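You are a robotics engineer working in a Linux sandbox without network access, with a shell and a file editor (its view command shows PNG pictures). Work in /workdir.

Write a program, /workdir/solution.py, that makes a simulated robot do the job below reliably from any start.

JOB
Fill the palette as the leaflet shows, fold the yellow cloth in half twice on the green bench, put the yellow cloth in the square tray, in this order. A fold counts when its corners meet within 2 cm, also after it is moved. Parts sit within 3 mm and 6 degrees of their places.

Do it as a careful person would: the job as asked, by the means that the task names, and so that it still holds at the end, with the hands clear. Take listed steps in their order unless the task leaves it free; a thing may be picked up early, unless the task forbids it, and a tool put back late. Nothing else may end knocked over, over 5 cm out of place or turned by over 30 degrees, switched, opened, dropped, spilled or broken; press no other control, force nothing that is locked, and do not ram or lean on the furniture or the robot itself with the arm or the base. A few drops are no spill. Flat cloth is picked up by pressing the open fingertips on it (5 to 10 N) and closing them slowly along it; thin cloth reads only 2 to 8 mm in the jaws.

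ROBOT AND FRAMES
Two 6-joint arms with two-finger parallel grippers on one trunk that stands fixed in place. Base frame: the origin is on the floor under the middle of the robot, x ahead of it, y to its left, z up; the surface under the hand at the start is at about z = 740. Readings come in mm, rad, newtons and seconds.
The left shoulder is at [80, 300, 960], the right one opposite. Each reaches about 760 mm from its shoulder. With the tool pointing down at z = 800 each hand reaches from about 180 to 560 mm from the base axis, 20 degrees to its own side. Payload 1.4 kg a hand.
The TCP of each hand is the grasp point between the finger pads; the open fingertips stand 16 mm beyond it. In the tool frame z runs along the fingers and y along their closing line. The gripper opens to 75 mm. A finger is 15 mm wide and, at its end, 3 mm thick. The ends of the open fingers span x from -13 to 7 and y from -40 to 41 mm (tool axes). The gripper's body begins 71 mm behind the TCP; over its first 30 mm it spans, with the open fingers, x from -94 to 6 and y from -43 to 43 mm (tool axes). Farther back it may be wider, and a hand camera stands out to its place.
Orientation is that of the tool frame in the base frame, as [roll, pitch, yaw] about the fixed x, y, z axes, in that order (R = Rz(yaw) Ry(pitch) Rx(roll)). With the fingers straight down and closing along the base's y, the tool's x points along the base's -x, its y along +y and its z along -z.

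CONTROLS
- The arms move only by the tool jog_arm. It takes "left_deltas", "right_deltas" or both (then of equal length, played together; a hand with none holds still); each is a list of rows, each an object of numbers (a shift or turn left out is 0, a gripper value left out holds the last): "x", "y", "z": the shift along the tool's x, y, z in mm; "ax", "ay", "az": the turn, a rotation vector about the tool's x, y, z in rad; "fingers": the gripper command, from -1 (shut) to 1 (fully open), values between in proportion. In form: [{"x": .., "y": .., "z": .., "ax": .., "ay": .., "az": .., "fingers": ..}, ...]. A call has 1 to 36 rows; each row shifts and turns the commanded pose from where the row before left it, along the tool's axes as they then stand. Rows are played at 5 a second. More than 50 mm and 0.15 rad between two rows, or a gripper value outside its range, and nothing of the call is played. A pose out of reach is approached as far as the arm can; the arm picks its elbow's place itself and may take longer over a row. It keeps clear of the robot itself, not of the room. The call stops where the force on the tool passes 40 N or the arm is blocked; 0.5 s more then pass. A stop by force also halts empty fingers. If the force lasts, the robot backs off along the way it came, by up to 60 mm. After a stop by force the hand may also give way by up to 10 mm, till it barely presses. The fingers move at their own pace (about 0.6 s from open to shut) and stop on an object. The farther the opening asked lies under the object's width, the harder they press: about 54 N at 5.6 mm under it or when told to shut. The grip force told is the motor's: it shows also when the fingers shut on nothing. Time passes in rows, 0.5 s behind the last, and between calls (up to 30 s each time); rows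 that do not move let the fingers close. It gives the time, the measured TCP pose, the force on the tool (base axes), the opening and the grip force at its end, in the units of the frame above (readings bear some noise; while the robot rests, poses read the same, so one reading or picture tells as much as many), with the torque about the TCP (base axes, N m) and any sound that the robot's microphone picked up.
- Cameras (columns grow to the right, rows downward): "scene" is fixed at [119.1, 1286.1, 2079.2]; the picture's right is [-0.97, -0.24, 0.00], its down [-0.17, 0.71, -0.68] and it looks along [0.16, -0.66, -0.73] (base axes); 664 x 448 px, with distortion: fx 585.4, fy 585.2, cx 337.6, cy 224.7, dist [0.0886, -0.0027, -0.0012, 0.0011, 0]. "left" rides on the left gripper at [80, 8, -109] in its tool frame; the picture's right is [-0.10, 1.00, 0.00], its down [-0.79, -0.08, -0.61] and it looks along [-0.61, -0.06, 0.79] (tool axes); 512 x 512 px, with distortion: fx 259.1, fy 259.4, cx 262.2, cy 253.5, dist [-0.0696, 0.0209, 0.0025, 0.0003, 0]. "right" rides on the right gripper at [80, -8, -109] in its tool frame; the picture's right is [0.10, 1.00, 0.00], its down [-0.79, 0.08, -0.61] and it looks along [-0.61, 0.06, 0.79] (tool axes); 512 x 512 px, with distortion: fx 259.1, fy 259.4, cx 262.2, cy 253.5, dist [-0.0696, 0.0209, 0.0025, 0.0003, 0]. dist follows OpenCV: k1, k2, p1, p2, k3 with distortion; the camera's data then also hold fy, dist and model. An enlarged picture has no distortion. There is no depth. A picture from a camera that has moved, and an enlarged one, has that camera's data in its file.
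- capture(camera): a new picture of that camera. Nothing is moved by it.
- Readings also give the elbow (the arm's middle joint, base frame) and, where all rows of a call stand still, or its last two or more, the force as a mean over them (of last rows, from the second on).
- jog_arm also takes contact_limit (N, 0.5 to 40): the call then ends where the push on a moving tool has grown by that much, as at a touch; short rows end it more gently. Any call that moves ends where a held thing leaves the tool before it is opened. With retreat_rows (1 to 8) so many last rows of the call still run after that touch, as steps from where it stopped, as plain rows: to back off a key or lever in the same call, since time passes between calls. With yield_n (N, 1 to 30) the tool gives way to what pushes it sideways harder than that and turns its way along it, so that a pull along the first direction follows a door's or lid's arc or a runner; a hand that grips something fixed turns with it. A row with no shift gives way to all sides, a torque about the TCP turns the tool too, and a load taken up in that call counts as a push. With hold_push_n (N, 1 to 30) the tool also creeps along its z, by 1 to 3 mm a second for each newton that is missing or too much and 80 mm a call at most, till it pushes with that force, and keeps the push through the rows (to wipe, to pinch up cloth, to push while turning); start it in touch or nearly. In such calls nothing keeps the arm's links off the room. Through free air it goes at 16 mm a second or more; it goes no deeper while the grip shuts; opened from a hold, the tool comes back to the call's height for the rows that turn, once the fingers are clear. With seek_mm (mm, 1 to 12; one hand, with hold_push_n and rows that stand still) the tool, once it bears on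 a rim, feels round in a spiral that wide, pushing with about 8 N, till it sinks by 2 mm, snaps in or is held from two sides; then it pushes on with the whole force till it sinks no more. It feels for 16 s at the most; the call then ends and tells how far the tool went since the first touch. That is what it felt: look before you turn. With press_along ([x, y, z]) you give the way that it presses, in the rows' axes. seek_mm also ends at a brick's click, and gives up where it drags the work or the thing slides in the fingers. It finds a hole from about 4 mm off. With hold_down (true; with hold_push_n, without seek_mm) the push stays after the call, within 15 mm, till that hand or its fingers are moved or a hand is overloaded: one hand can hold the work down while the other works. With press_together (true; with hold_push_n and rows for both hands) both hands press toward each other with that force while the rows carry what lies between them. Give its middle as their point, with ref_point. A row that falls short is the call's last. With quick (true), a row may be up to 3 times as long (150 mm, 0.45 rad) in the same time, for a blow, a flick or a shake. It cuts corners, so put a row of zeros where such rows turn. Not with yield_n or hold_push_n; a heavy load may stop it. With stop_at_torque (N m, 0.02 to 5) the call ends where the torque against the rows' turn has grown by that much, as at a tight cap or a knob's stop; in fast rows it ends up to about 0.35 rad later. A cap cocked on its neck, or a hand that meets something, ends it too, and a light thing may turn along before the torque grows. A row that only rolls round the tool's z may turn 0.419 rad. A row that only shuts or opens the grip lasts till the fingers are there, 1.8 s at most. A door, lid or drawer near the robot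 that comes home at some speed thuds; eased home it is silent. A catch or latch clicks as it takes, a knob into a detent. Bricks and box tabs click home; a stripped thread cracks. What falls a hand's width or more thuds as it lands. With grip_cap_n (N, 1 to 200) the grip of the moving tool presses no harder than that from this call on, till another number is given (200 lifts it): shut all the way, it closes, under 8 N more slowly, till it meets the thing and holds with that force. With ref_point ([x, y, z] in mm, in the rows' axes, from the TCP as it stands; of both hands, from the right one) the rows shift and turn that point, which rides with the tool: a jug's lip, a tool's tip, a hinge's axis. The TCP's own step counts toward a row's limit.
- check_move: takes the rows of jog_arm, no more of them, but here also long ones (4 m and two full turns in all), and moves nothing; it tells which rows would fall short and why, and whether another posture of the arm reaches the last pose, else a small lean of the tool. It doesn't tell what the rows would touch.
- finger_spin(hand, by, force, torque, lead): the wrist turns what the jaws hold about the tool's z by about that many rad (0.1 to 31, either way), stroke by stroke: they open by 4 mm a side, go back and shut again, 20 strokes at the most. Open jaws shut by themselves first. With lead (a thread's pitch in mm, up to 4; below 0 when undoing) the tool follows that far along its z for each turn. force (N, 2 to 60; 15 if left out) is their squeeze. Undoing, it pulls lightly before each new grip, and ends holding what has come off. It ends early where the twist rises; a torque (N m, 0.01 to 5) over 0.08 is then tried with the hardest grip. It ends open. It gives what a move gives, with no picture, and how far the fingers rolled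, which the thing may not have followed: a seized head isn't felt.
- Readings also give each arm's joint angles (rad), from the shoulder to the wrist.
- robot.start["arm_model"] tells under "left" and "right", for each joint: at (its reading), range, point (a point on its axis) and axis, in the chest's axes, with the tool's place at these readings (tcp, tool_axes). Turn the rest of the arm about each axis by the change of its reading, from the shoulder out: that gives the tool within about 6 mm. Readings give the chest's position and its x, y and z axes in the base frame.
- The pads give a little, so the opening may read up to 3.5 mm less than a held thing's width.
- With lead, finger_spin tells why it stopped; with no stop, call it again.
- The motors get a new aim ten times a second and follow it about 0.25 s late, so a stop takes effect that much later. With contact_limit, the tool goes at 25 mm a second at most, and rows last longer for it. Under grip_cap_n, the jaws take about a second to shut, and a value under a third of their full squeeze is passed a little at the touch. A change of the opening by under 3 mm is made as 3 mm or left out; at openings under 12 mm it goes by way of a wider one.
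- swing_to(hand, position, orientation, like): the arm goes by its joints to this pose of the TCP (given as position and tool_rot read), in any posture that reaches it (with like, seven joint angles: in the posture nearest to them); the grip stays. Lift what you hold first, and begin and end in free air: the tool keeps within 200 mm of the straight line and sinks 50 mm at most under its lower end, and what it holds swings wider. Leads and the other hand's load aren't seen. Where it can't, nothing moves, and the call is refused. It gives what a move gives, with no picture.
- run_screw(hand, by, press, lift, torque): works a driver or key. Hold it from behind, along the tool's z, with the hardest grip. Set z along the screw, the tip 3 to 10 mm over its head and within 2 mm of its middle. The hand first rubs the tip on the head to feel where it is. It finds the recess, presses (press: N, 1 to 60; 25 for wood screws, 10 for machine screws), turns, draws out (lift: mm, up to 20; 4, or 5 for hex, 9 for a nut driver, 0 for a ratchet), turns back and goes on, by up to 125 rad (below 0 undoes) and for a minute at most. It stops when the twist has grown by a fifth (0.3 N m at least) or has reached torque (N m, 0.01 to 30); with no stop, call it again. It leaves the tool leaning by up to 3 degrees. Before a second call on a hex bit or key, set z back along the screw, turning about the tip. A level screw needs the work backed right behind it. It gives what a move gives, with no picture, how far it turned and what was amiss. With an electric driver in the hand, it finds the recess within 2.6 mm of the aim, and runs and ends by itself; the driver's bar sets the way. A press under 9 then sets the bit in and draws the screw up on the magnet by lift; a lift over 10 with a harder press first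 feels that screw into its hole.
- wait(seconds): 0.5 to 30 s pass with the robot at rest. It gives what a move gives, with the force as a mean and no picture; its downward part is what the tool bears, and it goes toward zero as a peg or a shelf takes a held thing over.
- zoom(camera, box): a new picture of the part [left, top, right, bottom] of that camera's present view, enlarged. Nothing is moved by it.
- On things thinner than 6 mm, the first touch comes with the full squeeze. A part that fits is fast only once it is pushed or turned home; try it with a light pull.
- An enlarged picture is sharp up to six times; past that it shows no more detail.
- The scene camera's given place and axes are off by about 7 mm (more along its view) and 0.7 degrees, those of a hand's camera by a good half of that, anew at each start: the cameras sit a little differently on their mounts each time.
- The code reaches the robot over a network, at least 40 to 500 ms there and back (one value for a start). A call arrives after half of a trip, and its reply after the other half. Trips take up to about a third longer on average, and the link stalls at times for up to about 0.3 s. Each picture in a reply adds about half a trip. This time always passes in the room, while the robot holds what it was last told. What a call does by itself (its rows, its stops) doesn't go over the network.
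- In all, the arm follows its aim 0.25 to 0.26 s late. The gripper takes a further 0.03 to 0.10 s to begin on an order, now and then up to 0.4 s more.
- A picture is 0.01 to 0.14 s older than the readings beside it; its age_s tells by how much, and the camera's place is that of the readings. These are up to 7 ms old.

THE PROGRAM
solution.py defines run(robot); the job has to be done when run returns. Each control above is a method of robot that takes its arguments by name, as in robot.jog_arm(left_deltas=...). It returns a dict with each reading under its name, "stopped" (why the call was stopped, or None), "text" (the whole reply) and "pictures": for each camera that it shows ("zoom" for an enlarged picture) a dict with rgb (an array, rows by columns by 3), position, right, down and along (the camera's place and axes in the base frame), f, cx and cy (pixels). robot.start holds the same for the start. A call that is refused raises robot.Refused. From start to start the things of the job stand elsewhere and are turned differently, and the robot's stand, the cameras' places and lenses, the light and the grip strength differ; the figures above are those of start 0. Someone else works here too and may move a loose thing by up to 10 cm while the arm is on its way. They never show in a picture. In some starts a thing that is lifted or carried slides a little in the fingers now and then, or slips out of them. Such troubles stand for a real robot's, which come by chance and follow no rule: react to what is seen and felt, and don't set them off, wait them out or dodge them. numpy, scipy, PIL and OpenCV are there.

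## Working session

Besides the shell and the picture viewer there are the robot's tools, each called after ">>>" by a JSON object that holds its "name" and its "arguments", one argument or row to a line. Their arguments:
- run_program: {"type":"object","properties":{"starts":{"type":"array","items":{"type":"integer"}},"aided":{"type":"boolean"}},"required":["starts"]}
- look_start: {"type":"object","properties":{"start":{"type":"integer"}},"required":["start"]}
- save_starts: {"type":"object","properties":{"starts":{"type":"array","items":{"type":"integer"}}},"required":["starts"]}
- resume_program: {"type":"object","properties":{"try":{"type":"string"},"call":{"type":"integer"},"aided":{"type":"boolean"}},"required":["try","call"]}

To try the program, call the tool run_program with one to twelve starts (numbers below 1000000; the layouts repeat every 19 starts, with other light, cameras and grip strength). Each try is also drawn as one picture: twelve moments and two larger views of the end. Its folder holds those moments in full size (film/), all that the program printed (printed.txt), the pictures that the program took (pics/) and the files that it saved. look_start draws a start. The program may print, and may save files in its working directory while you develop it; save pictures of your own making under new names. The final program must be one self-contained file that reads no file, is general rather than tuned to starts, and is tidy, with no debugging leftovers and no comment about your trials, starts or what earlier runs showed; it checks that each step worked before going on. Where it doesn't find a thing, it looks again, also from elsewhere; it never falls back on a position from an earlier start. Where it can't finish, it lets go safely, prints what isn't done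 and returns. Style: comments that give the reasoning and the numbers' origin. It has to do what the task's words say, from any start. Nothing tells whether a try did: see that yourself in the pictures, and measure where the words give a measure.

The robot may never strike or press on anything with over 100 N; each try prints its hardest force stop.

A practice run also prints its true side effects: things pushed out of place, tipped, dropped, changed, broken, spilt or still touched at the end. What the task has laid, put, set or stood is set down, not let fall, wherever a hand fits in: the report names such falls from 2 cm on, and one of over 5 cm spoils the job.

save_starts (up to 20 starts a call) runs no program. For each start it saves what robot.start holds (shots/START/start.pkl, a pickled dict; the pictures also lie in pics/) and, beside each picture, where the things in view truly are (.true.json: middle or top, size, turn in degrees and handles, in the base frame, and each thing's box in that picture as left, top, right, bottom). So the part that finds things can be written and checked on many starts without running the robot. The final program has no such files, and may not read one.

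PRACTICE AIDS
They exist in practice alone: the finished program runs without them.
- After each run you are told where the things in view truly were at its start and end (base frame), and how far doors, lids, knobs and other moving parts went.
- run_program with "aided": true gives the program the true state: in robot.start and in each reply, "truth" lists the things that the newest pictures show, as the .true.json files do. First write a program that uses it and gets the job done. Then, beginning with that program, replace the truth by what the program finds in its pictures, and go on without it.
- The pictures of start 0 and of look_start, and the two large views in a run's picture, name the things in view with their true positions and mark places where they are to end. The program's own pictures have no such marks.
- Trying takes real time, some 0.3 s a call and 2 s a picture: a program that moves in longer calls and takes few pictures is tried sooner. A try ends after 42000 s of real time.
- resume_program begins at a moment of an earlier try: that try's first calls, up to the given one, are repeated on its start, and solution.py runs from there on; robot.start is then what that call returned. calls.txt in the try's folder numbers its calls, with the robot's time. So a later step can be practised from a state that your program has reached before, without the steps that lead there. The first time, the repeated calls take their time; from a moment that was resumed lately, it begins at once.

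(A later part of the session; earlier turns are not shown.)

```bash
cd /workdir; cat src/60_clothsee.py; cat src/35_bench.py; cat src/90_run.py
```

```text
# ------------------------------------------------------------------ seeing the cloth

SIDE = 308.0           # of the square cloth, measured on pictures of it spread out
CLOTH_TOP = BENCH + 1.5


class Tip:
    """A point of the cloth's outline in one picture, as it would lie if it were flat on the bench."""

    def __init__(self, view, one, other):
        """`one` and `other` are the outline's points on its two sides, from the tip outward."""
        lines = []
        for side in (one[3:], other[3:]):
            middle = side.mean(0)
            along = np.linalg.svd(side - middle)[2][0]
            lines.append((middle, along * np.sign(along @ (side[-1] - side[0]))))
        (a, self.first), (b, self.second) = lines
        meet = a + self.first * np.linalg.lstsq(np.column_stack([self.first, -self.second]), b - a, rcond=None)[0][0]
        self.blunt = norm(meet - one[0])
        self.bent = max(np.std(np.cross(side - middle, along)[:, 2]) for side, (middle, along) in zip((one[3:], other[3:]), lines))
        self.point = meet if self.blunt < 3 else one[0]
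        self.inward = unit(self.first + self.second)
        self.angle = np.arccos(np.clip(self.first @ self.second, -1, 1))
        self.view = view
        # A real corner that lies flat is square, straight to 0.25 mm and sharp to 1.5 mm; the end of a fold is rounder.
        self.doubt = (abs(self.angle - np.pi / 2) / (35 * DEG) + max(0, self.bent - 0.25) / 0.5 + max(0, self.blunt - 1.5) / 1.5)


def tips_in(view, reach=22):
    """The pointed parts of the cloth's outline, each judged by `reach` mm on both sides."""
    yellow = cv2.morphologyEx(materials(view)[2].astype(np.uint8), cv2.MORPH_OPEN, np.ones((2, 2), np.uint8))
    clear = cv2.erode(view.clear_of_hand().astype(np.uint8), np.ones((5, 5), np.uint8), borderValue=0)
    tips = []
    for contour in cv2.findContours(yellow, cv2.RETR_EXTERNAL, cv2.CHAIN_APPROX_NONE)[0]:
        if cv2.contourArea(contour) < 1000:
            continue
        pixels = ndimage.gaussian_filter1d(contour[:, 0].astype(float), 1.0, axis=0, mode="wrap")
        points = view.on_plane(pixels, CLOTH_TOP)
        run = np.r_[0, np.cumsum(norm(np.diff(points, axis=0)))]
        steps = np.arange(0, run[-1], 1.0)
        free = np.interp(steps, run, sample(clear, pixels)) > 0.99
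        points = np.column_stack([np.interp(steps, run, column) for column in points.T])
        sense = np.sign(np.cross(points, np.roll(points, -1, axis=0))[:, 2].sum())
        turn = 0
        for span in (reach // 3, reach):
            back, ahead = points - np.roll(points, span, axis=0), np.roll(points, -span, axis=0) - points
            turn = turn + sense * np.arctan2(np.cross(back, ahead)[:, 2], (back * ahead).sum(1)) / 2
        peaks = (turn == ndimage.maximum_filter1d(turn, reach, mode="wrap")) & (turn > 45 * DEG)
        for index in np.flatnonzero(peaks & ndimage.minimum_filter1d(free, reach + 1, mode="wrap")):
            sides = [(index + way * np.arange(reach)) % len(points) for way in (-1, 1)]
            tips.append(Tip(view, *(points[side[free[side]]] for side in sides)))
    return tips


def crossing(sightings):
    """Where the rays (view, point on the bench) meet, and by how much they miss that place."""
    across = [np.eye(3) - np.outer(ray, ray) for ray in (unit(point - view.pose[:3, 3]) for view, point in sightings)]
    points = [point for _, point in sightings]
    lowest = 0.003 * np.outer(UP, UP)  # a lone ray ends on the bench
    meet = np.linalg.solve(sum(across) + lowest, sum(A @ point for A, point in zip(across, points)) + lowest @ points[0])
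    return meet, max(norm(A @ (meet - point)) for A, point in zip(across, points))


class Corner:
    """Where the rays to some tips meet, and how doubtful it is that a real corner lies flat there."""

    def __init__(self, tips):
        self.point, self.miss = crossing([(tip.view, tip.point) for tip in tips])
        self.height = self.point[2] - CLOTH_TOP
        self.inward = unit(sum(tip.inward for tip in tips))
        lone = len({tip.view.arm for tip in tips}) == 1
        self.doubt = np.median([tip.doubt for tip in tips]) + max(0, self.height - 6) / 15 + 0.7 * lone
        self.point[2] = BENCH


class End:
    """A place to take the cloth by: a `flat` corner, or else something pointed. Its merit tells how likely a corner is in it."""

    def __init__(self, point, inward, merit, flat=False, height=0.0):
        self.point, self.inward, self.merit, self.flat, self.height = point, inward, merit, flat, max(height, 0)

    def forms(self):
        """A flat corner whose edge the hand doesn't get at can still be taken like any pointed end."""
        return [self, End(self.point, self.inward, self.merit, False, self.height)] if self.flat else [self]


class Cloth:
    """The cloth as pictures from several places show it."""

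    grid = Grid((100, -600), (800, 600), 2.0)

    def __init__(self, views):
        grid = self.grid
        yellow, other = np.zeros((2,) + grid.shape)
        for view in views:
            mask = ndimage.binary_fill_holes(materials(view)[2])
            yellow += view.from_above(mask, grid, CLOTH_TOP)
            other += view.from_above(view.clear_of_hand(4) & ~mask, grid, CLOTH_TOP)
        self.mask = ndimage.binary_fill_holes(largest_part(ndimage.binary_opening(yellow > other + 0.4, iterations=2)))
        self.points = grid.points(BENCH)[self.mask]
        self.area = len(self.points) * grid.cell ** 2
        if self.area < 4000:
            raise Disturbed("the cloth is nowhere to be seen")
        self.middle = self.points.mean(0)
        self.whole = (yellow + other)[ndimage.binary_dilation(self.mask, iterations=2)].min() > 0.3
        to_cloth = depth_inside(~self.mask, grid.cell)
        tips = sorted((tip for view in views for tip in tips_in(view) if grid.sample(to_cloth, tip.point[None])[0] < 25), key=lambda tip: tip.doubt)
        self.corners = []
        while tips:
            same = [tips.pop(0)]
            for tip in sorted(tips, key=lambda tip: norm(tip.point - same[0].point)):
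                joined = Corner(same + [tip])
                if all(tip.view is not each.view for each in same) and tip.inward @ same[0].inward > 0.6 and joined.miss < 5 and -12 < joined.height < 50:
                    same.append(tip)
                    tips.remove(tip)
            if all(norm(Corner(same).point - corner.point) > 12 for corner in self.corners):
                self.corners.append(Corner(same))

    def frame(self):
        """The corners of the smallest rectangle round the cloth: near right, far right, far left, near left."""
        box = np.array([at_height(xy, BENCH) for xy in cv2.boxPoints(cv2.minAreaRect(self.points[:, :2].astype(np.float32)))])
        return np.array(sorted(box, key=lambda corner: heading(corner - box.mean(0))))

    def axes(self):
        """The directions of the frame's sides: to the left, and away from the robot."""
        frame = self.frame()
        way = unit(frame[2] + frame[3] - frame[0] - frame[1])
        return way, np.cross(way, UP)

    def lies_as(self, length, width):
        """Whether the outline fills a rectangle of about that size; the round of a fold adds some millimetres."""
        frame = self.frame()
        sides = np.sort(norm(frame[:2] - frame[1:3]))
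        return np.abs(sides - [width + 5, length + 5]).max() < 25 and self.area > 0.8 * sides.prod()

    def corner_near(self, point, within):
        return min((corner for corner in self.corners if norm(corner.point - point) < within), key=lambda corner: corner.doubt, default=None)

    def ends(self):
        """Flat corners, the narrow lobes that the corners of a heap roll up into, and what else is pointed."""
        grid, places, ends = self.grid, self.grid.points(BENCH), []
        # A disc of 30 mm radius that is moved about in the outline gets within 13 mm of a square corner.
        core = depth_inside(self.mask, grid.cell) > 30
        beyond = (depth_inside(~core, grid.cell) - 30) * self.mask
        labels, count = ndimage.label(beyond > 4)
        for cell in ndimage.maximum_position(beyond, labels, range(1, count + 1)):
            if beyond[cell] > 15 and core.any():
                point = places[cell]
                last = places[(labels == labels[cell]) & (beyond > beyond[cell] - 15)].mean(0)
                inward = unit(min(places[core], key=lambda place: norm(place - last)) - last)
                ends.append(End(last + inward * ((point - last) @ inward), inward, np.interp(beyond[cell], [15, 24, 45], [0.8, 1.2, 1.5])))
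        for corner in self.corners:
            wedge = corner.point + 55 * np.array([level(heading(corner.inward) + turn) for turn in (-0.5, 0, 0.5)])
            flat = corner.doubt < 2 and grid.sample(self.mask, wedge).min() > 0.5
            merit = np.interp(corner.doubt, [0.6, 2, 6], [1.5, 0.6, 0.2]) if flat else np.interp(corner.doubt, [2, 6], [0.5, 0.2])
            rivals = [end for end in ends if norm(end.point - corner.point) < 35]
            if all(end.merit < merit + 0.3 * flat for end in rivals):
                ends = [end for end in ends if end not in rivals] + [End(corner.point, corner.inward, merit, flat, corner.height)]
        return ends


def see_cloth(rig, middle):
    """Both hands look down on the cloth, on its near part and on its far part."""
    draw_back(rig)
    for _ in range(3):
        views = []
        for x in np.clip(middle[0] + np.array([-105, 10]), [255, 300], [400, 470]):
            places = {arm: np.array([x, np.clip(middle[1], -130, 130) + arm.side * 150, 1000]) for arm in rig.arms}
            rig.move_both({arm: [leaning(arm, place, 0.0)] for arm, place in places.items()}, opening=JAW)
            views += [rig.look(arm, middle, 470) for arm in rig.arms]
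        cloth = Cloth(views)
        if cloth.whole and norm(cloth.middle - middle) < 110:
            break
        middle = cloth.middle
    return cloth


def yellow_near(view, point, reach):
    """The places level with a point, and within a reach of it, at which a picture shows the nearest piece of cloth."""
    grid, z = Grid(point - reach, point + reach, 0.6), max(point[2], CLOTH_TOP)
    places = grid.points(z)
    distance = norm(places - point)
    yellow = ndimage.binary_opening(view.from_above(materials(view)[2], grid, z) > 0.5, iterations=2) & (distance < reach)
    labels, _ = ndimage.label(yellow)
    return places[yellow & (labels == labels.flat[np.where(yellow, distance, np.inf).argmin()])]


def outermost(view, point, outward, reach, band=np.inf):
    """The cloth's last point along a direction, near a point and within a band about the line through it; or None."""
    places = yellow_near(view, point, reach)
    places = places[abs((places - point) @ np.cross(UP, outward)) < band]
    if len(places) < 50:
        return None
    along = places @ outward
    last = places[along > along.max() - 0.7].mean(0)
    return last if norm(last - point) < reach - 4 else None


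def rims_in(view, yellow):
    """Mask of the thin lines and sharp steps in the cloth; stains and shadows are softer or shorter."""
    bright = view.colour[..., :2].sum(2)
    bright = bright / np.sqrt(blur(bright, 6) + 20)  # grain grows with the root of the brightness
    x, y = np.mgrid[-9:10, -9:10]
    fine, soft = np.zeros((2,) + bright.shape)
    for angle in np.arange(12) * np.pi / 12:
        for lines, width in ((fine, 1.2), (soft, 3.0)):
            across, along = (x * np.cos(angle) + y * np.sin(angle)) / width, (y * np.cos(angle) - x * np.sin(angle)) / 3.5
            bell = np.exp(-(across ** 2 + along ** 2) / 2)
            kernel = bell * (across ** 2 - (bell * across ** 2).sum() / bell.sum()) / bell.sum()
            np.maximum(lines, abs(cv2.filter2D(bright, -1, kernel)), out=lines)
    labels, _ = ndimage.label(fine > 2 * np.median(fine[yellow]) + 0.3 * ndimage.maximum_filter(soft, 5), np.ones((3, 3)))
    lengths = np.array([0] + [np.hypot(*[part.stop - part.start for part in box]) for box in ndimage.find_objects(labels)])
    return (lengths > 26)[labels]


def stacked_corners(view, corner, outward):
    """The corners that a close picture shows where several ought to meet, the top one first; None if no flat one lies on top.

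    The top corner is the tip of the outermost wedge of cloth that no rim crosses. The others show in the outline.
    """
    tint = blur(view.colour[..., 0] - view.colour[..., 2], 0.8)  # the cloth tints the shadow beside it, but only faintly
    yellow = materials(view)[2] & (tint > 0.3 * ndimage.maximum_filter(tint, 9)) & (tint > 0.17 * ndimage.maximum_filter(tint, 45))
    yellow = ndimage.binary_fill_holes(largest_part(ndimage.binary_opening(yellow, iterations=2)))
    if not yellow.any():
        return None
    grid, z = Grid(corner - 100, corner + 100, 0.5), CLOTH_TOP + 4
    places = grid.points(z)
    cloth, hidden = view.from_above(yellow, grid, z) > 0.5, view.from_above(view.clear_of_hand(4), grid, z) < 0.5
    smooth = cloth & (view.from_above(rims_in(view, yellow), grid, z) < 0.3)
    wedge = np.zeros((281, 281), np.float32)
    cv2.fillConvexPoly(wedge, np.int32([140.5 - cells * level(heading(outward) + turn)[:2] for cells, turn in ((0, 0), (124, -0.42), (124, 0.42))]), 1)
    fits = smooth & (cv2.filter2D((~smooth & ~hidden).astype(np.float32), -1, wedge) < 2.5)
    if not fits.any():
        return None
    columns, rows = max(cv2.findContours(cloth.astype(np.uint8), cv2.RETR_EXTERNAL, cv2.CHAIN_APPROX_NONE)[0], key=len)[:, 0].T
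    outline, share = places[rows, columns], blur(cloth, 5)[rows, columns]
    seen = ~ndimage.binary_dilation(hidden, iterations=8)[rows, columns] & (norm(outline - corner) < 55)
    if not seen.any():
        return None
    # Cloth fills half of the ring round a point of a straight edge, a quarter of that round a corner.
    sharp = seen & (share == ndimage.minimum_filter1d(share, 25, mode="wrap")) & (share < 0.42)
    top, last = (points[(points @ outward).argmax()] for points in (places[fits], outline[seen]))
    return np.vstack([top + outward * 1.5, last, outline[sharp]])


# ------------------------------------------------------------------ the bench

# Under white light the bench has a hue of 85 to 110 degrees and a saturation near 0.18; board
# and tray have 30 to 35 and 0.4 to 0.55, the cloth 37 to 50 (60 in a glare) and 0.6 or more.
TIPS = np.array([1.0, 0.0, 16.0])  # the middle of the fingertips' ends, in tool axes


def hue_and_saturation(colour):
    hsv = cv2.cvtColor(np.asarray(colour, np.float32).reshape(-1, 1, 3), cv2.COLOR_RGB2HSV).reshape(np.shape(colour))
    return hsv[..., 0], hsv[..., 1]


def materials(view):
    """Masks of the bench's green, of wood and of the cloth's yellow."""
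    hue, saturation = hue_and_saturation(blur(view.colour, 0.7))
    clear = view.clear_of_hand()
    green = (hue > 62) & (hue < 135) & (saturation > 0.085) & (saturation < 0.32)
    yellow = (hue < 64) & (saturation > np.interp(hue, [33, 38, 50], [1.0, 0.55, 0.38]))
< truncated lines 266-271 >
...e."""
    return cv2.distanceTransform(mask.astype(np.uint8), cv2.DIST_L2, cv2.DIST_MASK_PRECISE) * cell


def largest_part(mask):
    labels, count = ndimage.label(mask)
    return labels == np.bincount(labels.ravel(), minlength=2)[1:].argmax() + 1


def on_tips(point, R):
    """The TCP pose that puts the fingertips at a point."""
    return pose(point - R @ TIPS, R)


def tips_of(T):
    return apply(T, TIPS)


class Bench:
    """Maps of the bench, from pictures that both hands take from high above it."""

    grid = Grid((100, -600), (860, 760), 3.0)

    def __init__(self, views, palette):
        self.views, grid = views, self.grid
        votes = np.zeros((5,) + grid.shape)
        for view in views:
            green, wood, yellow = materials(view)
            # At half a pan's height, a cell is free air if bench or board shows behind it.
            for index, (mask, height) in enumerate([(green, 0), (wood, 9), (yellow, 5), (green | wood, 14), (view.clear_of_hand(), 14)]):
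                votes[index] += view.from_above(mask, grid, BENCH + height)
        green, self.wood, yellow, free = votes[:4] > 0.5 * np.maximum(votes[4], 1)
        self.bare = ndimage.binary_opening(votes[0] > 0.5, iterations=2)
        self.cloth = largest_part(ndimage.binary_opening(yellow, iterations=2))
        self.to_cloth = depth_inside(~self.cloth, grid.cell)
        points = grid.points(PALETTE_TOP)
        local = apply(inverse(palette), points)
        self.palette = within(local[..., 0], local[..., 1], np.add(PALETTE_HALF, 4))
        x, y = points[..., 0], points[..., 1]
        self.near = np.percentile(np.where(green, x, np.inf).min(1)[green.any(1)], 30)
        self.right_end = np.percentile(np.where(green, y, np.inf).min(0)[green.any(0)], 30)
        # All else that stands there is either large, as the leaflet and the shelves are, or may be a pan.
        standing = ~free & ~self.palette & (self.to_cloth > 6)
        solid = depth_inside(depth_inside(~standing, grid.cell) < 7, grid.cell) > 40
        self.large = depth_inside(~solid, grid.cell) < 36
        self.small = standing & ~self.large & (x > self.near)
        self.far = ndimage.minimum_filter1d(np.where(self.large & (x > 450), x, x.max()).min(1), 11)

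    def has_room(self, points):
        """Whether points are clear of what stands at the back; the leaflet leans back by 0.73 mm a mm."""
        far = np.interp(points[:, 1], self.grid.low[1] + np.arange(len(self.far)) * self.grid.cell, self.far)
        return np.all(points[:, 0] < far + 0.6 * (points[:, 2] - BENCH))

    def allows(self, arm, T, floor=BENCH + 30, margin=0.05, opening=JAW):
        """Whether the arm reaches T, with the hand's body above `floor` and all of the hand in free room."""
        body = apply(T, hand_points(opening)[4:])
        return body[:, 2].min() > floor and hand_is_clear(arm, T, BENCH - 25, margin, opening) and self.has_room(body)


def survey(rig, palette):
    """Looks over the whole bench with both hands, near to far, and parks them."""
    views = []
    rig.move_both({arm: [above(arm)] for arm in rig.arms}, opening=JAW)
    for x, z, lean in ((250, 1020, 0.0), (380, 1000, 0.15), (460, 1020, 0.42)):
        rig.move_both({arm: [pose([x, y, z], hand_down(0, lean))] for arm, y in zip(rig.arms, (330, -180))})
        views += [rig.look(arm) for arm in rig.arms]
    rig.move(rig.right, parked(rig.right))
    return Bench(views, palette)


def above(arm, height=BENCH + 130, T=None):
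    """A pose, or the present one, raised till the fingertips are at a height; far out it also draws back."""
    low = arm.goal if T is None else T
    T = shifted(low, UP * max(0, height - tips_of(low)[2]))
    while arm.slack(T) < 0.02 and norm(T[:2, 3] - arm.base[:2]) > 300:
        T = shifted(T, -5 * level(heading(T[:3, 3] - arm.base)))
    return T if arm.slack(T) >= 0 else arm.within_reach(low)


def draw_back(rig):
    """Raises both hands, and takes those that are near the middle out toward their own sides."""
    rig.move_both({arm: [above(arm, BENCH + 100)] for arm in rig.arms})
    rig.move_both({arm: [above(arm, BENCH + 130, shifted(arm.goal, [0, arm.side * max(0, 200 - arm.side * arm.goal[1, 3]), 0]))] for arm in rig.arms})


def step_aside(rig, arm, by):
    """After a mishap: lifts a hand off what it is at and takes it toward its own side, as far as it gets."""
    arm.aim = arm.read
    for shift in ([0, arm.side * 8, 45], [0, arm.side * by, 30]):
        rig.play({arm: [arm.within_reach(shifted(arm.pose, shift))]}, step=25)


def hover(rig, bench, arm, point, distance, turn=0.0):
    """Brings a hand's camera to look at a point from as steeply above as it gets; tells whether it could."""
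    outward = heading(point - arm.base)
    for lean in np.arange(0, 0.9, 0.08):
        for yaw in (turn, turn + 0.9, turn - 0.9, 1.7, -1.7):
            T = camera_on(arm, hand_down(outward + yaw, lean, outward), point, distance, (0, -0.55))
            if tips_of(T)[2] > BENCH + 70 and bench.allows(arm, T, BENCH + 90, 0.08):
                rig.move(arm, above(arm, min(tips_of(T)[2], BENCH + 100)), T)
                return True
    return False


def leaning(arm, tips, yaw, margin=0.08):
    """The fingertips at a point, the hand turned to `yaw` and leant outward no more than the reach needs."""
    for lean in np.arange(0, 1.5, 0.05):
        T = on_tips(tips, hand_down(yaw, lean, heading(tips - arm.base)))
        if arm.slack(T) > margin:
            return T
    raise Disturbed("a point is out of reach")


def yaw_of(T):
    return heading(np.cross(T[:3, 1], UP))


def stances(bench, arm, tips, across):
    """The poses with the fingertips on a point and the jaws closing along a heading, each with its cost."""
    for yaw in (across - np.pi / 2, across + np.pi / 2):
        for lean in np.arange(-0.49, 0.71, 0.07):
            T = on_tips(tips, hand_down(yaw, lean))
            if bench.allows(arm, T, BENCH + 25, 0.07) and arm.slack(shifted(T, UP * 35)) > 0.02:
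                yield abs(lean) + 0.2 * abs(arm.joints(T)[5]), T


def stance(bench, arm, tips, across):
    return min(stances(bench, arm, tips, across), key=lambda each: each[0], default=(0, None))[1]


def eased(arm, T):
    """A stance, leant about its closing line till the arm has room to press and to lift there."""
    for lean in sorted(np.arange(-6, 7) * 0.05, key=abs):
        leant = on_tips(tips_of(T), T[:3, :3] @ rot_y(lean))
        if min(arm.slack(shifted(leant, UP * up)) for up in (-5, 25)) > 0.04:
            return leant
    raise Disturbed("a point is out of reach")


def pitched(T, way, angle):
    """A pose turned about its fingertips, so that the hand leans toward a level direction."""
    return on_tips(tips_of(T), rot(np.cross(UP, way) * angle) @ T[:3, :3])


def tilt_for(step, opening):
    """The tilt at which one fingertip stands `step` mm lower than the other; by 0.17 rad the cloth is caught."""
    return min(np.arctan2(step, opening + 3), 0.17)


def bearing(arm, T, force):
    """The pose to command, so that the soft joints hold the hand at T while its fingertips bear on something with a force."""
    q = arm.motors_for(T)
    levers = np.array([tips_of(arm.forward(q + turn)) - tips_of(arm.forward(q)) for turn in np.eye(6) * 1e-4]) / 1e-4
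    return arm.true_of(arm.forward(q + levers @ force / 1000 / STIFFNESS))


def pinch(rig, arm, T, opening, force, way=None, step=0.0, lead=None):
    """Presses the open fingertips on cloth from close above, and shuts them slowly along it.

    A level hand takes only the top layer. To take all layers at a rim that is `step` mm thick, the
    outer finger is kept that much lower, on the bench, and ploughs `way` toward the inner one.
    """
    way = level(heading(T[:3, 1])) if way is None else way
    T = pitched(T, -way, tilt_for(step, opening))
    rig.move(arm, shifted(T, UP * 10), step=20, opening=opening)
    rig.settle({arm: shifted(T, UP * 10)}, 1.5, 3)
    rig.play({arm: [shifted(T, -UP * 2)]}, step=6)
    # A command that only goes down would also push the hand some 20 mm away from its shoulder.
    push = 0 * UP if lead is None else way * lead - UP * force * 0.85
    if lead is not None:
        rig.play({arm: [bearing(arm, T, push)]}, step=6, loaded=True)
    down, forward, axis = np.array([-UP, way * (step > 0), np.cross(way, UP)]) @ T[:3, :3]

    def press(widths, turns):
        rows = [row(forward * go / 2, axis * turn, width) for width, turn, go in zip(widths, turns, -np.diff(widths, prepend=widths[0]))]
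        return rig.send({arm: rows}, hold_push_n=force, press_along=down.tolist(), ref_point=TIPS.tolist())

    press([opening] * (7 if lead is None else 4), [0] * 7)  # the soft joints take two seconds to build up the push, and tilt the hand as they do
    down_at = arm.pose
    for _ in range(3):
        widths = [opening, *np.linspace(opening, 0, int(opening / 4) + 1), 0]  # the jaws mangle steps under 3 mm
        tilt = np.arcsin(arm.pose[2, 1] * np.sign(arm.pose[:3, 1] @ way))
        stopped = press(widths, np.diff([tilt] + [tilt_for(step, width) for width in widths]))
        # The robot takes a ridge that shifts in the jaws for a thing that it has lost, and stops.
        if "left the tool" not in (stopped or ""):
            break
        opening = arm.width
    arm.opening, arm.aim = 0, arm.read_of(bearing(arm, arm.pose, push))
    return down_at


def iron(rig, bench, arm, rim, way):
    """Strokes the top layer flat along `way` and out over a rim: the hind finger holds the cloth while the jaws open."""
    widths, force = np.linspace(14, JAW, 13), 6.0
    T = stance(bench, arm, rim + way * (12 - JAW / 2), heading(way))
    if T is None:
        raise Disturbed("the cloth's rim is out of reach")
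    # The stroke tilts the hand by 0.05 rad onto the front finger; if that bears the more, it drags all of the cloth along.
    T = pitched(shifted(T, -way * np.ptp(widths) / 2), -way, 0.06)
    rig.move(arm, above(arm, rim[2] + 45), above(arm, rim[2] + 45, T), shifted(T, UP * 16), opening=widths[0])
    rig.settle({arm: shifted(T, UP * 16)}, 2, 2)
    rig.play({arm: [T]}, step=6)
    rig.play({arm: [bearing(arm, shifted(T, UP * 2), -UP * force * 0.85)]}, step=6, loaded=True)
    down, forward, axis = np.array([-UP, way, np.cross(way, UP)]) @ T[:3, :3]
    for part in ([widths[0]] * 4, [*widths, JAW]):
        a = arm.pose  #dev
        rows = [row(forward * go / 2, axis * 0.03 * go / np.ptp(widths), width) for width, go in zip(part, np.diff(part, prepend=part[0]))]
        rig.send({arm: rows}, hold_push_n=force, press_along=down.tolist(), ref_point=TIPS.tolist())
    tl = lambda P: round(float(np.arcsin(P[2, 1] * np.sign(P[:3, 1] @ way))), 3); note('  IRON', arm.name, tl(a), tl(arm.pose), 'down', tips_of(a) - tips_of(T), 'slid', tips_of(arm.pose) - tips_of(a), 'lean', round(np.arccos(-T[2, 2]), 2)); report('   swept')  #dev
    arm.opening, arm.aim = JAW, arm.read_of(bearing(arm, arm.pose, -UP * force * 0.85))
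    rig.play({arm: [above(arm, tips_of(arm.pose)[2] + 12, arm.pose)]}, step=10)
    rig.move(arm, above(arm, rim[2] + 55, arm.pose))


def draw_cloth_aside(rig, bench, height):
    """Takes the cloth where it is widest, and draws it to a bare place away from the pans."""
    grid, points = bench.grid, bench.grid.points(BENCH)
    middle = points[np.unravel_index(depth_inside(bench.cloth, grid.cell).argmax(), grid.shape)]
    taken = depth_inside(bench.bare | (bench.to_cloth < 12), grid.cell) < 12
    # A hidden pan most likely lies under the cloth's side that is toward the palette.
    cost = 2.0 * taken + (bench.to_cloth < 35) * np.clip(0.3 + (points[..., 1] - middle[1]) / 100, 0, 1.5)
    moves = []
    for by in (length * level(angle) for length in (70, 100, 130) for angle in np.arange(0, 2 * np.pi, 0.25)):
        for arm in rig.arms:
            if norm((middle + by - arm.base)[:2]) < 540 and 270 < (middle + by)[0] < 510:
                moves.append((grid.sample(cost, points[bench.cloth] + by).mean() + norm(middle - arm.base) / 5000, arm, by))
    _, arm, by = min(moves, key=lambda move: move[0], default=(0, None, None))
    T = arm and stance(bench, arm, middle, heading(cv2.PCACompute(points[bench.cloth], None)[1][0]) + np.pi / 2)
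    if T is None:
        raise Disturbed("the hand can't get at the cloth")
    note('aside', arm.name, middle, by)  #dev
    rig.move(rig.other(arm), above(rig.other(arm)), parked(rig.other(arm)))
    rig.move(arm, above(arm), above(arm, BENCH + 90, T), opening=55)
    pinch(rig, arm, T, 55, 5.0)
    rig.play({arm: [leaning(arm, middle + share * by + UP * z, yaw_of(T)) for share, z in ((0, height), (1, height), (1, 12))]}, step=25)
    rig.fingers([arm], 55)
    rig.move(arm, above(arm), parked(arm))


# ------------------------------------------------------------------ the job

FILL, FOLD_TWICE, INTO_TRAY, TIDY_UP = "fill the palette", "fold the cloth twice", "put the cloth in the tray", "put tray and palette back"


def free_hands(rig):
    for arm in rig.arms:
        rig.fingers([arm], max(arm.opening, 30))
        step_aside(rig, arm, 50)


def insist(rig, step, *arguments):
    """Takes a step that looks for itself, up to three times."""
    for _ in range(2):
        try:
            return step(*arguments)
        except Disturbed as error:
            print(f"Looking again: {error}.")
            trouble(error)  #dev
            free_hands(rig)
    return step(*arguments)


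def do_job(rig, to_do):
    """Takes the steps in their order, and strikes each off the list once it is seen to be done."""
    filler = Filler(rig, insist(rig, calibrate, rig))
    filler.fill()
    to_do.remove(FILL)

    # Where the palette's end lies in the cloth's place, it is pushed aside for the while.
    home = filler.palette[1, 3]
    end = apply(filler.palette, PALETTE_CORNERS)[:, 1].min()
    insist(rig, filler.slide_palette, home + max(0, RIGHTMOST + SIDE / 2 + ROOM + 4 - end))
    folder = Folder(rig, filler.palette)
    try:
        insist(rig, folder.plan_room)
        folder.fold_into_tray()
        to_do.remove(INTO_TRAY)
        if folder.gap < 20:
            to_do.remove(FOLD_TWICE)
    finally:
        TAG[0] = 'home'  #dev
        if folder.tray_home is not None:
            insist(rig, folder.move_tray, folder.tray_home, 20, 0.2)
        insist(rig, filler.slide_palette, home)
        to_do.remove(TIDY_UP)

    # The cloth may have brushed a pan out of its well.
    insist(rig, filler.check_palette)
    if len(filler.seated) < len(STEPS):
        to_do.append(FILL)
        filler.fill()
        to_do.remove(FILL)


def run(robot):
    rig, to_do = Rig(robot), [FILL, FOLD_TWICE, INTO_TRAY, TIDY_UP]
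    try:
        do_job(rig, to_do)
    except (GiveUp, Disturbed, robot.Refused) as error:
        trouble(error)  #dev
        print(f"Stopped: {error}.")
    print(f"Not done: {', '.join(to_do)}." if to_do else "The job is done.")
    free_hands(rig)
```

```bash
cd /workdir; sed -n 195,460p src/70_fold.py
```

```text
                rig.move(arm, above(arm, BENCH + 40, T))
            pinch(rig, arm, T, hold.opening, PRESS)
            slid, w0 = tips_of(arm.pose) - tips_of(T), arm.width  #dev
            # A finger that skids far takes the cloth along.
            hold.floor, aside = tips_of(arm.pose)[2], (tips_of(arm.pose) - hold.end.point) @ hold.along
            hold.aside = np.clip(aside, ASIDE - 3, ASIDE + 6) if hold.end.flat else aside
            rig.play({arm: [above(arm, BENCH + 22, arm.pose)]}, step=10)
            note('  pinch', arm.name, 'slid', slid, 'w', w0, arm.width, 'lean', round(np.arccos(-T[2, 2]), 2), 'yaw', round(yaw_of(T) / DEG), 'held', min(apply(inverse(arm.pose), own()), key=norm))  #dev
            if arm.width > 1.2:
                hold.lean = np.arcsin(T[:3, 2] @ level(yaw_of(T)))
                self.holds[arm] = hold
                self.missed.pop()
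                return
            rig.fingers([arm], 30, 2)
            rig.move(arm, above(arm, BENCH + 40, arm.pose), step=15)
            hold.tips, hold.opening = hold.tips + (level(hold.across) if hold.end.flat else hold.end.inward) * 3, hold.opening + 6
        raise Disturbed("the jaws don't catch the cloth")

    def take(self, holds):
        """Brings the hands in from their own sides and takes the holds, the doubtful one first; tells whether they get at them."""
        grips = self.grips_for(holds)
        if grips is None:
            return False
        note('TAKE', [(a.name, bool(h.end.flat), round(float(h.end.merit), 1), int(norm(own() - h.end.point).argmin()), round(norm(own() - h.end.point).min())) for a, h in holds.items()])  #dev
        wide = {arm: arm.within_reach(shifted(T, [0, arm.side * 50, 110])) for arm, T in grips.items()}
        self.rig.move_both({arm: [above(arm), wide[arm], above(arm, BENCH + 70, T)] for arm, T in grips.items()}, opening=40)
        for arm in sorted(grips, key=lambda arm: holds[arm].end.flat):
            self.catch(arm, grips[arm], holds[arm])
        return True

    def let_go(self, arms, opening=30):
        self.rig.fingers(arms, opening, 2)
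        self.rig.move_both({arm: [above(arm, tips_of(arm.pose)[2] + 45, arm.pose)] for arm in arms}, step=20)

    def put_down(self):
        """After a mishap: lowers what the hands still hold onto the middle of the bench, and lets go of it."""
        rig = self.rig
        holding = [arm for arm in rig.arms if arm.opening == 0 and arm.width > 0.3 and tips_of(arm.pose)[2] > BENCH + 60]
        if holding:
            half = np.clip(self.span() / 2, 120, 135) if len(holding) == 2 else 0
            if len(holding) == 1:
                rig.fingers([rig.other(holding[0])], 30, 2)
                step_aside(rig, rig.other(holding[0]), 150)
            rig.play({arm: [arm.within_reach(leaning(arm, self.place + [x, arm.side * half, up], -arm.side * (np.pi / 2 if half else 0), 0.03))
                            for x, up in ((-100, 240), (60, 25))] for arm in holding}, step=30)
        rig.fingers(rig.arms, 30, 2)
        for arm in sorted(rig.arms, key=lambda arm: -tips_of(arm.pose)[2]):
            step_aside(rig, arm, 50)

    def span(self):
        return norm(tips_of(self.rig.left.pose) - tips_of(self.rig.right.pose))

    def offset(self):
        """How far the middle of the held edge lies to the left of the point midway between the hands."""
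        return sum(arm.side * hold.aside for arm, hold in self.holds.items()) / 2

    def holding(self, arm, tips, along=0.0):
        """A hand's pose with the cloth between it and the other one; the held edge is square to the heading `along`."""
        for more, out in EASINGS:
            T = on_tips(tips, rot_y(-out) @ hand_down(along - arm.side * np.pi / 2, max(self.holds[arm].lean, 0.1) + more))
            if self.bench.allows(arm, T, BENCH + 38, 0.05, 0) and extents(arm, T)[len(PARTINGS) // 2] + arm.side * self.line < -17:
                return T
        raise Disturbed("the cloth's place is out of reach")

    def carry(self, half, *stations, step=25, **options):
        """Both hands go through stations (x, height over the bench), `half` to each side of the line."""
        self.rig.move_both({arm: [self.holding(arm, np.array([x, self.line + arm.side * half, BENCH + up])) for x, up in stations]
                            for arm in self.rig.arms}, step=step, loaded=True, **options)
        if min(arm.width for arm in self.rig.arms) < 0.3:
            raise Disturbed("the cloth slipped out of a hand")

    def hang(self, x):
        """Lifts the cloth clear of the bench and draws its held edge out; gives half the distance between the hands."""
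        rig, holds = self.rig, self.holds.values()
        self.line, self.spot, self.missed = self.place[1] - self.offset(), self.place, []
        # Between two flat corners the edge's length is known, and it needn't be pulled taut.
        most = SIDE / 2 + (3 - np.mean([hold.aside for hold in holds])) * all(hold.end.flat for hold in holds)
        half = np.clip(self.span() / 2 - 8, 80, most)
        middle = np.mean([tips_of(arm.pose) for arm in rig.arms], axis=0)
        rig.move_both({arm: [above(arm, BENCH + 70, arm.pose)] for arm in rig.arms}, step=25)
        self.carry(half, (np.clip(middle[0], 330, 430), 190), (x, SIDE + 5), step=35)
        return self.stretch(half, most, x)

    def stretch(self, half, most, x):
        """Takes the hands apart till the cloth between them is taut, or till half of their distance is `most`."""
        # The joints give about 1.5 mm a newton, so hands that stay 5 mm behind pull with some 3 N.
        while half - self.span() / 2 < 5.5 and half < most:
            step = min(13, most - half)
            half += step
            self.line -= step * (half > SIDE / 2)  # more than a side is drawn out away from the palette
            self.carry(half, (x, SIDE + 5))
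        report('  hang'); note('  half', round(self.span() / 2), round(most), [round(h.aside) for h in self.holds.values()])  #dev
        return min(half, self.span() / 2 + 1)

    # ---- spreading

    def swing(self, half, hem, way, *stations):
        """Swings the hanging cloth down away from the robot (way 1) or toward it, so that it trails out flat behind x = hem."""
        self.carry(half, (hem - way * 30, 310), step=35)
        self.rig.wait(0.5)
        # A hem that touches down steeply or slowly may roll under.
        self.carry(half, *[(hem + way * along, up) for along, up in ((60, 275), *stations)], step=45, quick=True)

    def lay_out(self, half, way):
        """Lays all of the hanging cloth down, and lets go; a far hem is kept within easy reach."""
        hem = self.place[0] - SIDE / 2 if way > 0 else min(self.place[0] + SIDE / 2, 565)
        self.swing(half, hem, way, (190, 150), (250, 65))
        self.carry(half, (hem + way * 280, 30), step=30)
        report('  laid')  #dev
        self.used = [tips_of(arm.pose) for arm in self.rig.arms]
        self.let_go(self.rig.arms)

    def take_edge(self):
        """If the cloth lies about open, takes its near edge or else its far one by the corners; gives the way to lay it, or None."""
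        frame = self.cloth.frame()
        if self.cloth.area < 0.58 * SIDE ** 2:
            return None

        def take_corners(points, way, shortest, longest):
            corners = [self.cloth.corner_near(point, 55) for point in points]
            if not all(corner and corner.doubt < 3 and self.is_fresh(corner.point) for corner in corners):
                return False
            line = corners[1].point - corners[0].point
            inward = {arm: level(heading(line) - way * (np.pi / 2 - arm.side * np.pi / 4)) for arm in self.rig.arms}
            return shortest < norm(line) < longest and self.take({arm: Hold(End(corner.point, inward[arm], 1, True, corner.height), way * arm.side * np.pi / 4)
                                                                  for arm, corner in zip(self.rig.arms, corners)})

        if take_corners(frame[[3, 0]], -1, SIDE - 20, SIDE + 20):
            return -1
        # Hung from its far corners, the cloth drops what is turned under at its near ones. Every other time, any ends may serve.
        self.far_next = not self.far_next
        return 1 if self.far_next and take_corners(frame[[2, 1]], 1, 255, SIDE + 40) else None

    def spread(self):
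        """Hangs the cloth up by two ends. If they are clean corners it is folded, else laid out."""
        self.rounds += 1
        print(f"Spreading the cloth, which covers {self.cloth.area / SIDE ** 2:.0%} of its size.")
        way = self.take_edge() or next((way for holds, way in self.pairs() if self.take(holds)), None)
        if way is None:
            return self.fetch()
        clean = way < 0 and all(hold.end.flat and arm.width < ONE_LAYER for arm, hold in self.holds.items())
        x = self.hem if clean else self.place[0] - 100 * way
        half = self.hang(x)
        # An edge that falls short of its length has a pleat in one of the grips.
        if clean and half + np.mean([hold.aside for hold in self.holds.values()]) > SIDE / 2 - 10 and self.fold_once(half):
            return
        # Opposite corners are laid more than a side apart, so that they aren't taken together again.
        self.lay_out(self.stretch(half, SIDE / 2 + 14, x), way)

    def take_top(self, arm, near, thickest):
        """Pinches the upper layers a little inside the outline, near a place; too many of them are let go again at first."""
        rig, cloth = self.rig, self.cloth
        depth = depth_inside(cloth.mask, cloth.grid.cell)[cloth.mask]
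        for inside, opening, force, most in ((40, 46, 9, thickest), (27, 32, 5, thickest), (48, 50, 9, thickest), (34, 40, 8, thickest + 0.6), (44, 50, 10, JAW)):
            site = min(cloth.points[depth > min(inside, depth.max() - 5)], key=lambda point: norm(point - near))
            site = at_height(site, TRAY_FLOOR if self.out_from_tray(site) < 0 else BENCH)
            hold = Hold(End(site, level(-arm.side * 0.9), 0), aside=0)
            grips = self.grips_for({arm: hold})
            if grips is None:
                continue
            rig.move(arm, above(arm, BENCH + 80), above(arm, BENCH + 80, grips[arm]), opening=opening)
            pinch(rig, arm, grips[arm], opening, force)
            rig.play({arm: [above(arm, BENCH + 35, arm.pose)]}, step=12)
            note('  TOP', arm.name, site, 'w', arm.width, 'lean', round(np.arccos(-grips[arm][2, 2]), 2), round(yaw_of(grips[arm]), 2), 'held', np.round(sorted(apply(inverse(arm.pose), own()), key=norm)).tolist(), 'log', len(LOG) - 1)  #dev
            if 1.2 < arm.width < most:
                self.holds[arm], self.folded = hold, False
                return site
            self.let_go([arm])
        raise Disturbed("the jaws don't catch the cloth")

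    def fetch(self):
        """Lifts the cloth out of the tray, or from where two hands can't get at it, and lays it down across its place."""
        rig, place = self.rig, self.place
        arm = rig.left if self.cloth.middle[1] > place[1] - 60 else rig.right
        side = np.array([0, arm.side, 0])
        rig.move(rig.other(arm), above(rig.other(arm)), parked(rig.other(arm)))
        site = self.take_top(arm, self.cloth.frame()[3], JAW)
        stations = ((site, 200), (place - side * 50 - [70, 0, 0], 380), (place - [50, 0, 0], 250), (place + side * 120, 30))
        rig.move(arm, *[leaning(arm, at_height(point, BENCH + up), yaw_of(arm.pose)) for point, up in stations], step=35)
        self.used, self.missed, self.spot = [], [], place
        self.let_go([arm])
        report('   trailed'); scene_at(self.rig, self.place + [-50, 0, 60], 600)  #dev

    # ---- the first fold

    def sight_hem(self, guesses, reach):
        """The hem's corners ({arm: point}); None if one isn't there."""
        inward = unit(np.subtract(*guesses.values()))
        corners = {arm: self.sight_corner(arm, guess, inward * arm.side, np.cross(inward, UP), reach) for arm, guess in guesses.items()}
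        return None if any(corner is None for corner in corners.values()) else corners

    def over_hem(self, corners, half, *stations, step=20):
        """Both hands take their corners through stations (how far these are short of the hem's corners, height over the bench)."""
        left, right = self.rig.arms
        along = heading(corners[left] - corners[right]) - np.pi / 2
        middle = (corners[left] + corners[right]) / 2
        paths = {arm: [self.holding(arm, at_height(middle, hold.floor) + rot_z(along) @ [short + FLAP, arm.side * half - self.offset() + STAGGER, up], along)
                       for short, up in stations] for arm, hold in self.holds.items()}
        self.rig.move_both(paths, step=step)
        return {arm: path[-1] for arm, path in paths.items()}

    def lay_hem(self, half):
        """Lays the lower half of the hanging cloth away from the robot, and comes back over it; gives the hem's corners or None."""
        arms, hem = self.rig.arms, self.hem
        self.swing(half, hem, 1, (160, 155))
        self.carry(half, (hem + 215, 100), (hem + 185, 112), (hem + 148, 110), step=24)
        report('  back')  #dev
        corners = self.sight_hem({arm: np.array([hem + 5, self.place[1] + arm.side * SIDE / 2, BENCH]) for arm in arms}, 60)
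        if corners is None:
            return None
        line = corners[arms[0]] - corners[arms[1]]
        if abs(norm(line) - SIDE) > 18 or abs(line[0]) > 55:
            note('  bad hem', line)  #dev
            return None
        # Cloth doesn't slide on cloth, so the fold has to roll to its place while the upper half is still in the air.
        self.over_hem(corners, half, (60, 98), (40, 74))
        report('  near')  #dev
        return self.sight_hem(corners, 36) or corners

    def let_unroll(self, poses, way):
        """Lets go of borders with the fingers pointing ahead, so that their loops open before their rims touch down."""
        rig = self.rig
        poses = {arm: arm.within_reach(pitched(T, -way, 0.6)) for arm, T in poses.items()}
        rig.move_both({arm: [T] for arm, T in poses.items()}, step=12)
        rig.settle(poses, 2, 2)
        report('  over'); note('   tips', [tips_of(arm.pose) for arm in rig.arms], 'floor', [round(self.holds[a].floor) for a in rig.arms])  #dev
        # The hind finger stands while the jaws open.
        poses = {arm: arm.within_reach(shifted(T, T[:3, 1] * np.sign(T[:3, 1] @ way) * 18)) for arm, T in poses.items()}
        rig.move_both({arm: [T] for arm, T in poses.items()}, step=18, opening=40)
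        poses = {arm: arm.within_reach(shifted(T, -T[:3, 2] * 30)) for arm, T in poses.items()}
        rig.move_both({arm: [T, above(arm, BENCH + 65, T)] for arm, T in poses.items()}, step=15)

    def fold_once(self, half):
        """Lays the lower half of the hanging cloth on the bench and the upper half onto it; tells whether it could."""
        rig = self.rig
        TAG[0] = 'fold1'  #dev
        for _ in range(2):
            corners = self.lay_hem(half)
            if corners:
                break
            self.carry(half, (self.hem + 140, 200), (self.hem + 20, SIDE + 20), step=35)
            rig.wait(1.0)
        else:
            return False
        way = unit(corners[rig.left] - corners[rig.right])
        far = np.cross(way, UP)
        self.let_unroll(self.over_hem(corners, half, (20, 44), (9, 25), (0, 8), step=14), -far)
        report('DROPPED')  #dev
        self.folded, self.rounds, self.spot = True, 0, at_height([self.hem + 75, self.place[1]], BENCH)
        self.tries[0] += 1
        for arm in rig.arms:
            iron(rig, self.bench, arm, corners[arm] - way * arm.side * 23, -far)
        say('fold1')  #dev
        return True

    # ---- checking a fold, and undoing it

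    def gap_at(self, arm, tuck=0.0):
        """How far apart the corners lie that ought to meet at the folded cloth's near corner on a hand's side.

        One picture is taken from outside and one from above. A kink or a stain may pass for a rim in one, so the better counts.
        Where a corner that falls short may be tucked under, its tip lies `tuck` times as far back as it shows.
        """
        rig, gaps = self.rig, []
        way, far = self.cloth.axes()
        corner, outward = self.cloth.frame()[3 if arm is rig.left else 0], unit(way * arm.side - far)
```

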